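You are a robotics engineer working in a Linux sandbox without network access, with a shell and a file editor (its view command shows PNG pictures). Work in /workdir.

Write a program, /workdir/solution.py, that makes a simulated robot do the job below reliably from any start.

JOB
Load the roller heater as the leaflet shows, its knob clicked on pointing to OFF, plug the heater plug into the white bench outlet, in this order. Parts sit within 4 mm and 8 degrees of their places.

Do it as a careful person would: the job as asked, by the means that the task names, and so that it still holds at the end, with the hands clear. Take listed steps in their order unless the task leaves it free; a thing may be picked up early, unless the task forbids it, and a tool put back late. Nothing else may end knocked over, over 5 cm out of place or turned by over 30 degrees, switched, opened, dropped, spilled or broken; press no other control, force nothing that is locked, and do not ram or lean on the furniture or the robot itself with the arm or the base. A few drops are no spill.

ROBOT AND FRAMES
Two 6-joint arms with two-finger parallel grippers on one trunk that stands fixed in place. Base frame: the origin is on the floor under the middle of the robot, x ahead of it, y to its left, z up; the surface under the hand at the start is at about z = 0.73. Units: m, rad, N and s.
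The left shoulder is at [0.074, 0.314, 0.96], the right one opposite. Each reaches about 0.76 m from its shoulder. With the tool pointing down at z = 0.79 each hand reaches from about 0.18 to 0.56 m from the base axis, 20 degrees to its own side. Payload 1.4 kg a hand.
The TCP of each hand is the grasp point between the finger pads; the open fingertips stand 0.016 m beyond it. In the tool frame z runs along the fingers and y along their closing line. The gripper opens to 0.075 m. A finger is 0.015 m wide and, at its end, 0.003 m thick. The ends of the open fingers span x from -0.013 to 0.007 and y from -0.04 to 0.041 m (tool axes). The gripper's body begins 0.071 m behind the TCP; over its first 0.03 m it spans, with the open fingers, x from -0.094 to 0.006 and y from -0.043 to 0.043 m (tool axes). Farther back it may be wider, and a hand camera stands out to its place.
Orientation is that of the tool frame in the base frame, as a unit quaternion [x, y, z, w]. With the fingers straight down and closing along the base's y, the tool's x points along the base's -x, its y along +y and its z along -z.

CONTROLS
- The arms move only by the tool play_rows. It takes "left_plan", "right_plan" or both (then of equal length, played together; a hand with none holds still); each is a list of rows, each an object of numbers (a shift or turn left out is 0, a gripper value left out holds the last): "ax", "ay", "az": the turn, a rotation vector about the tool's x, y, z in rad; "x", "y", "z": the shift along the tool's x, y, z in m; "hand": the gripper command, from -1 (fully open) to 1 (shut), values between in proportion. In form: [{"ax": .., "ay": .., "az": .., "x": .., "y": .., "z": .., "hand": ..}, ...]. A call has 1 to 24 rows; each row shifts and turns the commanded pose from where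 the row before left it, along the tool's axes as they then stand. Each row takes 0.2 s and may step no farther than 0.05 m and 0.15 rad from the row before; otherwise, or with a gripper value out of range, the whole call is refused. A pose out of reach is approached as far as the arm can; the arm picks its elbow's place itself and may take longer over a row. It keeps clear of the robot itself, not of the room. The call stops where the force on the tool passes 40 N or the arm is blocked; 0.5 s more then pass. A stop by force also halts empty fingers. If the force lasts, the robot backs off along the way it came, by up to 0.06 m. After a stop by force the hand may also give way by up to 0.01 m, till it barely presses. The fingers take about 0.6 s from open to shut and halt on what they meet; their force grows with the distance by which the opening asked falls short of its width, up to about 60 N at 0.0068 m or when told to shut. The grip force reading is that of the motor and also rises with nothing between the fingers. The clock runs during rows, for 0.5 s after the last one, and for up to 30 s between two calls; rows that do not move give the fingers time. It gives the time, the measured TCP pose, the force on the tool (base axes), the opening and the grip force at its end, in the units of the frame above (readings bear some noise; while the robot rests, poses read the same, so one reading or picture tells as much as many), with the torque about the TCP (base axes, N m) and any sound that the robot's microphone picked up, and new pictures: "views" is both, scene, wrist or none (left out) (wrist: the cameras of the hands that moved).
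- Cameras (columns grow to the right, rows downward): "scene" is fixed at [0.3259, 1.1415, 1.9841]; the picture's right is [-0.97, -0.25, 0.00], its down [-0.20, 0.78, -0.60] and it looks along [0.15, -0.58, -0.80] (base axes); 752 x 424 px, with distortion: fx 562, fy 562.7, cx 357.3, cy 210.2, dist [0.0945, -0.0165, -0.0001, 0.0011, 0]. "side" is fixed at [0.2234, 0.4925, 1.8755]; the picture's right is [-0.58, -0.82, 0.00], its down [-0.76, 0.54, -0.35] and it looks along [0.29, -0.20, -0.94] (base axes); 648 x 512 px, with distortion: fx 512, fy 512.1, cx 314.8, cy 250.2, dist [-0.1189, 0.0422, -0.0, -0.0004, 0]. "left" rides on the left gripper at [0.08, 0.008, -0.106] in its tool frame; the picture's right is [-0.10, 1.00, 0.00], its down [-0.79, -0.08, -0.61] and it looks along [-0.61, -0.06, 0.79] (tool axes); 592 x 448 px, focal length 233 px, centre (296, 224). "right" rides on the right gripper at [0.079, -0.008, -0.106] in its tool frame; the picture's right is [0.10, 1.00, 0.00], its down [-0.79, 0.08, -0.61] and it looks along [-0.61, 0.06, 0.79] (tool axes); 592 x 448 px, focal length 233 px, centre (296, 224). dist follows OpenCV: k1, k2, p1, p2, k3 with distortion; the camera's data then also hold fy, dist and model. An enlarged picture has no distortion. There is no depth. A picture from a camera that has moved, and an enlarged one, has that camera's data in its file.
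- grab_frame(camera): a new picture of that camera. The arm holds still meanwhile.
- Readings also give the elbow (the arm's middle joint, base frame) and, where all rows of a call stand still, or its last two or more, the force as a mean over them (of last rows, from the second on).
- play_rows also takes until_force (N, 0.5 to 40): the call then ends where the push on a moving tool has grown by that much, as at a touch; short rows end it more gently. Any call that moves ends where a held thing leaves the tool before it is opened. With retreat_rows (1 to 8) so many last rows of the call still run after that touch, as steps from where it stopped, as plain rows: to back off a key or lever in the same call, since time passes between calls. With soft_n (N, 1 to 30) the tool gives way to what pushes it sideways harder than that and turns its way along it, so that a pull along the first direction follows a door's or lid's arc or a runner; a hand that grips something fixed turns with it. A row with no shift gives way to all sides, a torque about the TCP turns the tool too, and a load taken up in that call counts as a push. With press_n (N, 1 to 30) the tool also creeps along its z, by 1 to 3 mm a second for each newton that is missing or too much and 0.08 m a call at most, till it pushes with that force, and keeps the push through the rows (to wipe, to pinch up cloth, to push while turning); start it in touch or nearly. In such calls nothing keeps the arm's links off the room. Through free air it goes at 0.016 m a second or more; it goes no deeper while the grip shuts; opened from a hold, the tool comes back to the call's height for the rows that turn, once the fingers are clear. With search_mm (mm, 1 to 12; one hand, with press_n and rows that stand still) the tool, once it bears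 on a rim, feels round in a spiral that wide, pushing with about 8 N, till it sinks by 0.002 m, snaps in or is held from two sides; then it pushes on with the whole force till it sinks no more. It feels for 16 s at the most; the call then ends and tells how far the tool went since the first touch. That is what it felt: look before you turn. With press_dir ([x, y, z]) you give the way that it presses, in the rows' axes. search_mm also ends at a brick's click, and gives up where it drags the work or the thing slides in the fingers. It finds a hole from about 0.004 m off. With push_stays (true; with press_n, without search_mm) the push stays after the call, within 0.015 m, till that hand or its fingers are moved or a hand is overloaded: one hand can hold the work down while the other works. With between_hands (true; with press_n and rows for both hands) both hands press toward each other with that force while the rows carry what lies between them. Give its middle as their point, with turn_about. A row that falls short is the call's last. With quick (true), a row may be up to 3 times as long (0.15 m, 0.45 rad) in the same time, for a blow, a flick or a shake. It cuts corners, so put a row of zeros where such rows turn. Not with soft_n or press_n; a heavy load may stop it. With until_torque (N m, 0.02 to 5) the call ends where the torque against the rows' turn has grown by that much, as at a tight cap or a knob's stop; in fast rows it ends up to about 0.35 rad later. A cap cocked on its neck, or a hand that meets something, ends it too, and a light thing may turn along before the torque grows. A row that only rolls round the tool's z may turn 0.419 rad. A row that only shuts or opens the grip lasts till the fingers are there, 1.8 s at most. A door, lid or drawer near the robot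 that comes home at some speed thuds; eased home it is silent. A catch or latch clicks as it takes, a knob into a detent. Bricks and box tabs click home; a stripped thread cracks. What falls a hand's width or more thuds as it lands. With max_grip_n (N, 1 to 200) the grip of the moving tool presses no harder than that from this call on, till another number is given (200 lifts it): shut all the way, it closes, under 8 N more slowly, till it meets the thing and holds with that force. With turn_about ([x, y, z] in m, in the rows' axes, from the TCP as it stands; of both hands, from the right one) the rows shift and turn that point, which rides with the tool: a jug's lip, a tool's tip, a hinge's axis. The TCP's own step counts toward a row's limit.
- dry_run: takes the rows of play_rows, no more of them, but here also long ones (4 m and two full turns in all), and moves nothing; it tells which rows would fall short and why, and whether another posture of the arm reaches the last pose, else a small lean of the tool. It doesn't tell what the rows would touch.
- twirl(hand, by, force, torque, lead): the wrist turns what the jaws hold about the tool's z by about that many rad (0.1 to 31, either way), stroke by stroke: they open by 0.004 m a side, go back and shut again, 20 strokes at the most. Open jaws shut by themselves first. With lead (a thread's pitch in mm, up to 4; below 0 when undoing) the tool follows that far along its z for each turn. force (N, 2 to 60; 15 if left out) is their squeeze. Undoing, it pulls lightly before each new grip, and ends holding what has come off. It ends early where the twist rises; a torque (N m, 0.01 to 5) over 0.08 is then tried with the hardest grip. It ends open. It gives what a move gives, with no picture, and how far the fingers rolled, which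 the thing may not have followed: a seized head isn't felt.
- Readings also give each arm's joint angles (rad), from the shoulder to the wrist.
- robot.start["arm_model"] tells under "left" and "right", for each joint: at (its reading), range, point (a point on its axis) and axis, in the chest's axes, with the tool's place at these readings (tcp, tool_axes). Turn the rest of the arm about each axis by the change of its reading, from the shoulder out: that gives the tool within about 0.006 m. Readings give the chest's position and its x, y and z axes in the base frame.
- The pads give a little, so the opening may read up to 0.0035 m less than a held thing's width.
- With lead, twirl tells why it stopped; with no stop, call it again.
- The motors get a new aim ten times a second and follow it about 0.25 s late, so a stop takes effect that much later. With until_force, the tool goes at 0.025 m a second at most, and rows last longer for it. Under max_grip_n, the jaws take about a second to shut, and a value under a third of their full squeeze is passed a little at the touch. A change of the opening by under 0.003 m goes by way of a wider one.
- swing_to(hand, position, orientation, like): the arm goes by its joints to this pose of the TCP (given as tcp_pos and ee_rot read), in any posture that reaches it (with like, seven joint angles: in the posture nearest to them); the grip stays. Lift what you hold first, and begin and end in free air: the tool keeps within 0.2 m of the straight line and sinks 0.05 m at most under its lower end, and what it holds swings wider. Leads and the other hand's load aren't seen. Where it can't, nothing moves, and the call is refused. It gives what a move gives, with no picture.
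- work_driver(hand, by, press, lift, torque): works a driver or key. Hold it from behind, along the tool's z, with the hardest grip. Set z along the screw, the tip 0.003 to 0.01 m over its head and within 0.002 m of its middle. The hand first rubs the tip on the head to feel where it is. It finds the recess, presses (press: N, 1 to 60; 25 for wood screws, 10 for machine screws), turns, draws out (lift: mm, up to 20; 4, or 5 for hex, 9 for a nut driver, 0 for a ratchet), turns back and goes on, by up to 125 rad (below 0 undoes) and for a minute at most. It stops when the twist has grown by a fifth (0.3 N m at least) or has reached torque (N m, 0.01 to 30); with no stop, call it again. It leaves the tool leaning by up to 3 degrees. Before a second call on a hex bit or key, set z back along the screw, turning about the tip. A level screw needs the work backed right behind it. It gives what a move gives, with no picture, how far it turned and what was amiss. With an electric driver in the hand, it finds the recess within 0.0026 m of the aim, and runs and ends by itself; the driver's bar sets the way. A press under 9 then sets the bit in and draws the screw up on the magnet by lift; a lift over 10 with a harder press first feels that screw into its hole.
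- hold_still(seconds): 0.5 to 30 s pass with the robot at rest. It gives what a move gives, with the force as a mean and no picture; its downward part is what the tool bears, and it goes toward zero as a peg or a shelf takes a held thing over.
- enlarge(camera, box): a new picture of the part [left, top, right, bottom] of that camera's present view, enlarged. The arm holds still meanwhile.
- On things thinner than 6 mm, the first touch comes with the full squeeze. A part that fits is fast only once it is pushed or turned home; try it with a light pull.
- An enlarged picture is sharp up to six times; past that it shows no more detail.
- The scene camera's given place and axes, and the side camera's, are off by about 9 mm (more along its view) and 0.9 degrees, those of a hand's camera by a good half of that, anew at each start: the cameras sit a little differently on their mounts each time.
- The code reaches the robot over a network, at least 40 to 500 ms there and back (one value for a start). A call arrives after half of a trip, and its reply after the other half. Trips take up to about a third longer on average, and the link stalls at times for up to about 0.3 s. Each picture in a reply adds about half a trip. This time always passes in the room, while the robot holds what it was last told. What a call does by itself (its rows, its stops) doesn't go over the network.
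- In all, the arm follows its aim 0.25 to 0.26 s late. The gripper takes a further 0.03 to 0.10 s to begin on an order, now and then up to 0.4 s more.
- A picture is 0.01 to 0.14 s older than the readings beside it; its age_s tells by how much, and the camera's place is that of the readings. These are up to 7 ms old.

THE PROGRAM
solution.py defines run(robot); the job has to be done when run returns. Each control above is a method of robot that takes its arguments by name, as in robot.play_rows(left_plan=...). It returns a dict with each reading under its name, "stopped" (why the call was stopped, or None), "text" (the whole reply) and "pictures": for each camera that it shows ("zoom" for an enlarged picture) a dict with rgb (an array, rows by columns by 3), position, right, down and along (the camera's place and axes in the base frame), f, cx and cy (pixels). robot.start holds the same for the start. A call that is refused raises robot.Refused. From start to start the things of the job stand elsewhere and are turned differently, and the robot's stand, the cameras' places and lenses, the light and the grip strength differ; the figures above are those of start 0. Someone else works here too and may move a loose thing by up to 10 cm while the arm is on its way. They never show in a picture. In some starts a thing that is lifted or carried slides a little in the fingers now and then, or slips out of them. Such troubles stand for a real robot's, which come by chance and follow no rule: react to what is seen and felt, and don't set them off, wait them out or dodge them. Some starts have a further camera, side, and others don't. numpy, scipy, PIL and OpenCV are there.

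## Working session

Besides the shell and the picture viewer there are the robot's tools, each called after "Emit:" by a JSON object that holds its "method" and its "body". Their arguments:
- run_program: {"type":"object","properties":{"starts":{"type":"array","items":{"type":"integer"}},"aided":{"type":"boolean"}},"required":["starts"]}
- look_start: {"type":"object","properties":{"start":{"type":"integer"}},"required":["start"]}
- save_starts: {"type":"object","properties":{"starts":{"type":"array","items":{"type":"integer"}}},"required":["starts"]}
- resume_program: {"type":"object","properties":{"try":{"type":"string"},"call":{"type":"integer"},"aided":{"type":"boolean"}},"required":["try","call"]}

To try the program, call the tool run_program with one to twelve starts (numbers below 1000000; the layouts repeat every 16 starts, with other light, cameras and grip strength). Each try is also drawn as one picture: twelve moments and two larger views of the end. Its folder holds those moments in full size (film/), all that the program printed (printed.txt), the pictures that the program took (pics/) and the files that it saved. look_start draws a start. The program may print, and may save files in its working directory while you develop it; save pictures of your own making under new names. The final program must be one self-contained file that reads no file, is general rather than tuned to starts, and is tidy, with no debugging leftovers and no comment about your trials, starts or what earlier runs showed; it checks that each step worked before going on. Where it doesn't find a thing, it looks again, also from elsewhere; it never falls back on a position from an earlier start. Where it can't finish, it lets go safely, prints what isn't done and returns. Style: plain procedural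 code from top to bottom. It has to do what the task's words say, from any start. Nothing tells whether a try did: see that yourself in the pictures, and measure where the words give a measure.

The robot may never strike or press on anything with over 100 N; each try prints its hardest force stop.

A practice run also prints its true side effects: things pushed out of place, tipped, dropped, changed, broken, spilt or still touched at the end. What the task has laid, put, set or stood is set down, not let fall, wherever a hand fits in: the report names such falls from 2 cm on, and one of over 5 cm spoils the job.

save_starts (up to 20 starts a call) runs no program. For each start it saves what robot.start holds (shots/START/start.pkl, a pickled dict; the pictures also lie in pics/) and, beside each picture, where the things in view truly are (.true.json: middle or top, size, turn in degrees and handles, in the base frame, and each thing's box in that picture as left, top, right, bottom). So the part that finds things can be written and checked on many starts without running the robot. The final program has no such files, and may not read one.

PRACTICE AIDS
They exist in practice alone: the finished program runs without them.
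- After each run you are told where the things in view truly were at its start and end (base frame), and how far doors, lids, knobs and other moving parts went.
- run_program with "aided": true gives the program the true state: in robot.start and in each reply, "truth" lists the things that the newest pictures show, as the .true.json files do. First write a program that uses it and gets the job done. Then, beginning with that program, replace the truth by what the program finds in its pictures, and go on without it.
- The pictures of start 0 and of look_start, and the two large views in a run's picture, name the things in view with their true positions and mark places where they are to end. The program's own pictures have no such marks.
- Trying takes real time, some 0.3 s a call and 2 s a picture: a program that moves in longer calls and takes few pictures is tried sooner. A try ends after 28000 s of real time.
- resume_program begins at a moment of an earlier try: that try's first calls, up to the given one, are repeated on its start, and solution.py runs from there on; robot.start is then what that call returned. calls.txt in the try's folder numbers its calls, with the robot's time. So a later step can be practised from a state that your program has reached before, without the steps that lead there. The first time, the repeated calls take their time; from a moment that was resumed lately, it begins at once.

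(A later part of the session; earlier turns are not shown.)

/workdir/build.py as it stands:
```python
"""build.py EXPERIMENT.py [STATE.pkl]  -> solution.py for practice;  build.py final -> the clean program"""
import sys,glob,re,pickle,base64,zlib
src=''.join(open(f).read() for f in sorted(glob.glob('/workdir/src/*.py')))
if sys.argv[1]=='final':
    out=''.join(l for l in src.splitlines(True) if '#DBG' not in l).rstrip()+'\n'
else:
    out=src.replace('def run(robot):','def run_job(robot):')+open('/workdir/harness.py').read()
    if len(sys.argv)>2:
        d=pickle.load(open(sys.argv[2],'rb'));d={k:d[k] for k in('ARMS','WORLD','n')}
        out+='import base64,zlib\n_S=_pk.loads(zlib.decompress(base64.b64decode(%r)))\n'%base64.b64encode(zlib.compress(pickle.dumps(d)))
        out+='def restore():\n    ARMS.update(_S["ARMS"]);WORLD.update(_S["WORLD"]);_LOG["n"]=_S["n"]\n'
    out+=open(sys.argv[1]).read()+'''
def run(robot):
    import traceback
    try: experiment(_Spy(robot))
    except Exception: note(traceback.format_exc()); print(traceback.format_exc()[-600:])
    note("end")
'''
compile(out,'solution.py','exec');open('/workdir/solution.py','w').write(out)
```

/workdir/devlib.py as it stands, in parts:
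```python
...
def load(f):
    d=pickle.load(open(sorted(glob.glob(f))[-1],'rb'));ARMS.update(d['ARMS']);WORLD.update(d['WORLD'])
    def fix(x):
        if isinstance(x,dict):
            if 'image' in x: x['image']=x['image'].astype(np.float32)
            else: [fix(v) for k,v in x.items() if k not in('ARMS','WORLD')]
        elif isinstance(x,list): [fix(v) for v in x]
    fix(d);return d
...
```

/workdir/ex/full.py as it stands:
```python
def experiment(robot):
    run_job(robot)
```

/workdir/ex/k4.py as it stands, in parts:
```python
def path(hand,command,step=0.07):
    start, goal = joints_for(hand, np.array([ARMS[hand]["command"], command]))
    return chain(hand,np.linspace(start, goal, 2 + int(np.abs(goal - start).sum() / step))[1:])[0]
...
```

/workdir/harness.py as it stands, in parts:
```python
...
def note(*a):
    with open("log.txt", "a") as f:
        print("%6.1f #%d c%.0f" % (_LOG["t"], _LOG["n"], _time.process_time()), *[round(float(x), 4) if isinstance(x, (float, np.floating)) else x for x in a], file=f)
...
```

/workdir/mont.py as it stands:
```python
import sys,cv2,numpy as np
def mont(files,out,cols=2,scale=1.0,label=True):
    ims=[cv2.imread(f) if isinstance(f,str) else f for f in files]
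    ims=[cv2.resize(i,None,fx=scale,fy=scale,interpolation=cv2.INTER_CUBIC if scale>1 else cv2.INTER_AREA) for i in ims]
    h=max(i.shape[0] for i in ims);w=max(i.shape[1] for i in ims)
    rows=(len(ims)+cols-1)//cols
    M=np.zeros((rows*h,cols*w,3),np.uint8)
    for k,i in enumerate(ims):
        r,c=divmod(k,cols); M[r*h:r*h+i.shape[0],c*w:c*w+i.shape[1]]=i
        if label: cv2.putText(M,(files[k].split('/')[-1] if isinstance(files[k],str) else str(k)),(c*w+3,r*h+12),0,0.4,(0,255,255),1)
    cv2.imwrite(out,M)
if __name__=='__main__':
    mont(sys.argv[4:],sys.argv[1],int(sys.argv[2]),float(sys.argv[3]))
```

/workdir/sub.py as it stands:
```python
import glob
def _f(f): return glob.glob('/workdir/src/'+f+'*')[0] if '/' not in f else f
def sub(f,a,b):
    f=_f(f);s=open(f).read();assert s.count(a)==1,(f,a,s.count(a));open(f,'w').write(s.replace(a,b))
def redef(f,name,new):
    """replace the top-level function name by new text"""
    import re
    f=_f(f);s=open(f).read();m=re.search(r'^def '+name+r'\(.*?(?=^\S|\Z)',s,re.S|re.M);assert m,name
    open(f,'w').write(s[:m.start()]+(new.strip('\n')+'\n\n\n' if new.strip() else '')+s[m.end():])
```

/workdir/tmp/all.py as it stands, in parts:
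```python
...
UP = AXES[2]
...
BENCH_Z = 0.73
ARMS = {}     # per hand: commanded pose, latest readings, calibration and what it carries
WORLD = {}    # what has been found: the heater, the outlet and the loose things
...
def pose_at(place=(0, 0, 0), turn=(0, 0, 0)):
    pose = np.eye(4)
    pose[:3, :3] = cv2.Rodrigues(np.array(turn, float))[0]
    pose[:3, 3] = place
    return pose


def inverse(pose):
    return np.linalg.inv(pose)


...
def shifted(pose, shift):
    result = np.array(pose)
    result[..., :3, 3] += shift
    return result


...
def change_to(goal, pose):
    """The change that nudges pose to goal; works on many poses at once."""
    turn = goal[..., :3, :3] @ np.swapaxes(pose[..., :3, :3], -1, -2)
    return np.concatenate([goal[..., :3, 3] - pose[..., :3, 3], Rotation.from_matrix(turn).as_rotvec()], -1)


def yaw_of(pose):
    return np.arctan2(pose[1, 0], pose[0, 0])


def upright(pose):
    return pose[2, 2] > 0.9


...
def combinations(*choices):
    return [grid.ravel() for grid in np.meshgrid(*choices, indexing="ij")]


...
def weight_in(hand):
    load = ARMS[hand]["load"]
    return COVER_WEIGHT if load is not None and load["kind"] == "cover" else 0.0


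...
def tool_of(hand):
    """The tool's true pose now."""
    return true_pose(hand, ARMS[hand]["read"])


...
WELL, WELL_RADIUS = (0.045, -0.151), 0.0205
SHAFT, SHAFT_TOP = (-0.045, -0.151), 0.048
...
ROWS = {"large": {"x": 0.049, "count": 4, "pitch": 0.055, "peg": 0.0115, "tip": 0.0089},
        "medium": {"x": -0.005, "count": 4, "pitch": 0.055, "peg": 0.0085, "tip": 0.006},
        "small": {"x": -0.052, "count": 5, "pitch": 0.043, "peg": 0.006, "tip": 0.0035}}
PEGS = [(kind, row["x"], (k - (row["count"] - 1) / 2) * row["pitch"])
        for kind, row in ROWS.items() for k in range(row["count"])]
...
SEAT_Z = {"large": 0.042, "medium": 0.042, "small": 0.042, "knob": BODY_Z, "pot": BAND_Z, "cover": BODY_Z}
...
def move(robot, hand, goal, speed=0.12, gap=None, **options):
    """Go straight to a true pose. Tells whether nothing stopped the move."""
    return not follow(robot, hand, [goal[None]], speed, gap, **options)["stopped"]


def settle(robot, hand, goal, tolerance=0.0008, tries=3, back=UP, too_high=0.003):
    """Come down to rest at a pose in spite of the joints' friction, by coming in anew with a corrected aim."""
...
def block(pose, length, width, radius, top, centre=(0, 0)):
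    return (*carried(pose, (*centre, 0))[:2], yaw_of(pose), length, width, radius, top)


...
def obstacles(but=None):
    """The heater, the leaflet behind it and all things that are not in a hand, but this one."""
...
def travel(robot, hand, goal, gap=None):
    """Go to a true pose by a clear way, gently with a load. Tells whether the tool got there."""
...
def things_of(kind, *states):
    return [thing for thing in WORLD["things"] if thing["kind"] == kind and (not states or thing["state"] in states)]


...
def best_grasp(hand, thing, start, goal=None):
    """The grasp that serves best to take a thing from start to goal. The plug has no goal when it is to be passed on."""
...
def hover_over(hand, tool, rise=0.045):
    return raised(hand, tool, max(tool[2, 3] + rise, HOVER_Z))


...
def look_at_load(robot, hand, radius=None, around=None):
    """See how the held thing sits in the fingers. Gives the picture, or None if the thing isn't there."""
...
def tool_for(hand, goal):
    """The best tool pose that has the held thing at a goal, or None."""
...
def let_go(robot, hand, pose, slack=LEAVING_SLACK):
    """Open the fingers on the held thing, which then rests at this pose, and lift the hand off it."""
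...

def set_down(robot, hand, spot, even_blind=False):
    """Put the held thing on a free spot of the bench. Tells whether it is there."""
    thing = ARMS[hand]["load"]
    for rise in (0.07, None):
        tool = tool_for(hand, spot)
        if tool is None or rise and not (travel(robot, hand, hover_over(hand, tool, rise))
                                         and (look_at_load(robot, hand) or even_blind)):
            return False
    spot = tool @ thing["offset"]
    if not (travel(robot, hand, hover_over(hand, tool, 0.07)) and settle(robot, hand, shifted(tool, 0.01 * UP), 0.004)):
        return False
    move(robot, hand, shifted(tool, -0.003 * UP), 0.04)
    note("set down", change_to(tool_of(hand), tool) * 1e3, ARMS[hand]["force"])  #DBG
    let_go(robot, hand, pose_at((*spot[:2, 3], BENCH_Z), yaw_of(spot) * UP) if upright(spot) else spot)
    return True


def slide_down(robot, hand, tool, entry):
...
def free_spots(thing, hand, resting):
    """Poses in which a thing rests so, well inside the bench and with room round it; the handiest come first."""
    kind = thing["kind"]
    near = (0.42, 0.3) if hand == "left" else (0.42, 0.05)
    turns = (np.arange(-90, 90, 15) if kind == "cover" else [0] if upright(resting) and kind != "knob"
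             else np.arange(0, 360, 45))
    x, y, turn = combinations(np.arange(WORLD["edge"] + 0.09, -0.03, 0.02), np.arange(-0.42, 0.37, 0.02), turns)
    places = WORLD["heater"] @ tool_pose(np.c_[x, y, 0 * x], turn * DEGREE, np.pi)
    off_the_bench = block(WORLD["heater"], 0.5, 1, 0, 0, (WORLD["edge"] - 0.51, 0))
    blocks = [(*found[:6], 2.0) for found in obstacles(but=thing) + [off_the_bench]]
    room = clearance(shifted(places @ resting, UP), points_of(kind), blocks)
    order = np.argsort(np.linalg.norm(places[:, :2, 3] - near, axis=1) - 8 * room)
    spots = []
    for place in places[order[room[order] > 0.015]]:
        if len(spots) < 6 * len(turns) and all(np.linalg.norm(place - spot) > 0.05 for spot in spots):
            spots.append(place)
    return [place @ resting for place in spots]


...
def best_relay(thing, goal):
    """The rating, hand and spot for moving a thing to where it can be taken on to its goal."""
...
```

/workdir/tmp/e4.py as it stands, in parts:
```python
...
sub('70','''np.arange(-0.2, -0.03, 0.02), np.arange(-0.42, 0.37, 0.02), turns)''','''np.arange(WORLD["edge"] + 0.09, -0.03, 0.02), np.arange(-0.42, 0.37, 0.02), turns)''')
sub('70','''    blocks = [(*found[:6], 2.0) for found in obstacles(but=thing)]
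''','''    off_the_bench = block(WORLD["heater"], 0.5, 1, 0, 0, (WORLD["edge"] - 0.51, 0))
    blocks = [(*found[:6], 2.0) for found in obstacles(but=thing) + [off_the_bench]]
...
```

```bash
cd /workdir && cat > t75.py <<'EOF'
exec(open('devlib.py').read())
VERB=False
lay=pickle.load(open('tmp/lay2.pkl','rb'))
for s in sorted(lay):
    a,w=lay[s];ARMS.update(a);WORLD.update(w);H=WORLD['heater'];out=[]
    loc=lambda p:np.r_[(inverse(H)@p)[:2,3]*100,np.degrees(yaw_of(inverse(H)@p))].round(0)
    # rollers that need a relay with everything still standing
    for kind in ROWS:
        goal=H@pose_at((ROWS[kind]['x'],0,SEAT_Z[kind]))
        for th in things_of(kind):
            sc=best_grasp('left',th,th['pose'],goal)['rating']
            if sc<-4:
                r=best_relay(th,goal);out.append('%s %.1f->%.1f %s %s'%(kind,sc,r[0],r[1],None if r[2] is None else loc(r[2])[:2]))
    free={k:things_of(k) for k in ROWS}
    for kind,x,y in PEGS+[('knob',*SHAFT),('pot',*WELL)]:
        th=things_of(kind,'loose')[0];th.update(pose=H@pose_at((x,y,SEAT_Z[kind])),state='placed')
    th=things_of('cover')[0];goal=H@pose_at((0,0,SEAT_Z['cover']))
    sc=best_grasp('left',th,th['pose'],goal)['rating'];t=time.time()
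    r=best_relay(th,goal) if sc<-2.5 else (0,None,None)
    print(s,'cover',loc(th['pose']),'%.1f -> %.1f'%(sc,r[0]),None if r[2] is None else loc(r[2]),'%.0fs'%(time.time()-t),out)
EOF
python t75.py
```

```text
0 cover [-0. 30.  0.] -5.3 -> -5.8 [-10.  24. -90.] 2s []
1 cover [-3. 31.  8.] -5.3 -> -5.5 [-14. -34.  -0.] 2s ['large -4.1->-2.9 left [-14. -10.]']
2 cover [-2. 31. -3.] -2.2 -> 0.0 None 0s ['medium -inf->-1.7 right [-12. -22.]']
3 cover [-6. 40. 55.] -3.1 -> -3.2 [-12. -34.  -0.] 2s []
4 cover [-0. 31.  0.] -4.5 -> -4.9 [-10.  24. -90.] 2s ['medium -5.5->-5.1 left [-16.  -6.]', 'small -inf->-1.3 right [-10. -30.]']
5 cover [-2. 37. 53.] -1.7 -> 0.0 None 0s ['small -5.9->-1.1 right [ -6. -32.]']
6 cover [-1. 31.  3.] -2.2 -> 0.0 None 0s ['small -inf->-1.1 right [-16. -20.]']
7 cover [-2. 40. 17.] -3.3 -> -3.9 [-10.  24. -90.] 2s []
8 cover [-9. 33.  8.] -2.0 -> 0.0 None 0s ['medium -inf->-1.2 right [ -8. -32.]']
9 cover [ -2.  35. -32.] -inf -> -2.1 [-10.  24. -90.] 2s ['large -4.4->-1.8 right [-12. -32.]']
10 cover [-8. 37.  3.] -11.1 -> -8.1 [-12. -30. -90.] 2s ['large -inf->-1.9 right [-12. -38.]']
11 cover [ -3.  32. -31.] -inf -> -2.1 [-10.  24. -90.] 2s ['large -inf->-2.8 right [-14.  -4.]']
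12 cover [ -7.  33. -21.] -inf -> -2.5 [-14. -34.  -0.] 1s ['large -inf->-2.0 right [-14. -38.]']
13 cover [ 0. 30.  0.] -1.8 -> 0.0 None 0s []
14 cover [ -4.  32. -26.] -7.2 -> -2.0 [-10.  24. -90.] 2s ['medium -8.1->-7.8 left [-16.   4.]', 'small -inf->-1.1 right [-10. -24.]']
15 cover [  2.  40. -38.] -inf -> -7.0 [-10.  24. -90.] 2s []
```

```bash
cd /workdir && cat > tmp/e5.py <<'EOF'
import sys; sys.path.insert(0,'/workdir')
from sub import *
sub('70','''    x, y, turn = combinations(np.arange(WORLD["edge"] + 0.09, -0.03, 0.02), np.arange(-0.42, 0.37, 0.02), turns)
''','''    front = WORLD["edge"] + (0.115 if kind == "cover" else 0.09)
    x, y, turn = combinations(np.arange(front, -0.03, 0.02), np.arange(-0.42, 0.37, 0.02), turns)
''')
sub('70','''    off_the_bench = block(WORLD["heater"], 0.5, 1, 0, 0, (WORLD["edge"] - 0.51, 0))
    blocks = [(*found[:6], 2.0) for found in obstacles(but=thing) + [off_the_bench]]
''','''    blocks = [(*found[:6], 2.0) for found in obstacles(but=thing)]
''')
redef('60','set_down','''
def set_down(robot, hand, spot, even_blind=False):
    """Put the held thing on a free spot of the bench. Tells whether it is there."""
    thing = ARMS[hand]["load"]
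    tool, rise = tool_for(hand, spot), 0.04 if weight_in(hand) else 0.07
    if tool is None or not (travel(robot, hand, hover_over(hand, tool, rise)) and (look_at_load(robot, hand) or even_blind)):
        return False
    tool = tool_for(hand, spot)
    if tool is None or not (travel(robot, hand, hover_over(hand, tool, rise))
                            and settle(robot, hand, shifted(tool, 0.01 * UP), 0.004)):
        return False
    spot = tool @ thing["offset"]
    move(robot, hand, shifted(tool, -0.003 * UP), 0.04)
    note("set down", change_to(tool_of(hand), tool) * 1e3, ARMS[hand]["force"])  #DBG
    let_go(robot, hand, pose_at((*spot[:2, 3], BENCH_Z), yaw_of(spot) * UP) if upright(spot) else spot)
    return True
''')
EOF
python tmp/e5.py && python build.py ex/full.py && python t75.py | cut -c1-70; grep -h -E "load_part cover|relay|approach left cover" runs/038_start41[02]/log.txt runs/035_start319/log.txt | grep -A2 "load_part cover" | cut -c1-130
```

```text
0 cover [-0. 30.  0.] -5.3 -> -5.7 [-14.  24. -90.] 2s []
1 cover [-3. 31.  8.] -5.3 -> -5.8 [-14. -32.  30.] 2s ['large -4.1->-
2 cover [-2. 31. -3.] -2.2 -> 0.0 None 0s ['medium -inf->-1.7 right [-
3 cover [-6. 40. 55.] -3.1 -> -3.7 [-13. -32. -90.] 2s []
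4 cover [-0. 31.  0.] -4.5 -> -4.9 [-14.  24. -90.] 2s ['medium -5.5->
5 cover [-2. 37. 53.] -1.7 -> 0.0 None 0s ['small -5.9->-1.1 right [ -
6 cover [-1. 31.  3.] -2.2 -> 0.0 None 0s ['small -inf->-1.1 right [-1
7 cover [-2. 40. 17.] -3.3 -> -3.8 [-14.  24. -90.] 1s []
8 cover [-9. 33.  8.] -2.0 -> 0.0 None 0s ['medium -inf->-1.2 right [ 
9 cover [ -2.  35. -32.] -inf -> -2.1 [-14.  22. -60.] 2s ['large -4.4
10 cover [-8. 37.  3.] -11.1 -> -8.0 [-14. -32.  30.] 2s ['large -inf-
11 cover [ -3.  32. -31.] -inf -> -2.5 [-14.  22. -60.] 2s ['large -in
12 cover [ -7.  33. -21.] -inf -> -2.1 [-14. -30.  75.] 1s ['large -in
13 cover [ 0. 30.  0.] -1.8 -> 0.0 None 0s []
14 cover [ -4.  32. -26.] -7.2 -> -2.5 [-14.  22. -60.] 2s ['medium -8
15 cover [  2.  40. -38.] -inf -> -6.9 [-13. -30.  75.] 2s []
 868.6 #451 c114 load_part cover -11.1419
 868.6 #451 c118 relay -7.9194 left (array([0.37, 0.05, 0.73]), array([-0., -0.,  1.]))
 868.6 #451 c118 approach left cover [580.08 778.06 730.  ] -7.9194 67.8691
 914.4 #471 c120 load_part cover -1.8021
 914.4 #471 c120 approach left cover [374.52  49.35 730.  ] -1.8021 36.0
 291.8 #150 c56 relay -1.7125 right (array([0.44, 0.04, 0.73]), array([-0., -0.,  1.]))
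 796.7 #419 c94 load_part cover -inf
 796.7 #419 c97 relay -2.2883 left (array([0.35, 0.14, 0.73]), array([-0., -0.,  1.]))
 796.7 #419 c97 approach left cover [577.06 655.61 730.  ] -2.2883 43.813
 831.5 #435 c98 load_part cover -1.6326
 831.5 #435 c99 approach left cover [353.19 140.22 730.  ] -1.6326 36.0
 166.0 #85 c49 relay -3.5612 left (array([0.42, 0.31, 0.73]), array([-0., -0.,  1.]))
 831.6 #407 c103 load_part cover -inf
 831.6 #407 c106 relay -6.9393 left (array([0.44, 0.51, 0.73]), array([-0., -0.,  1.]))
 831.6 #407 c106 approach left cover [696.92 703.77 730.  ] -6.9393 67.9291
 870.0 #424 c107 load_part cover -1.9376
 870.0 #424 c107 approach left cover [435.67 510.78 730.  ] -1.9376 36.0
```

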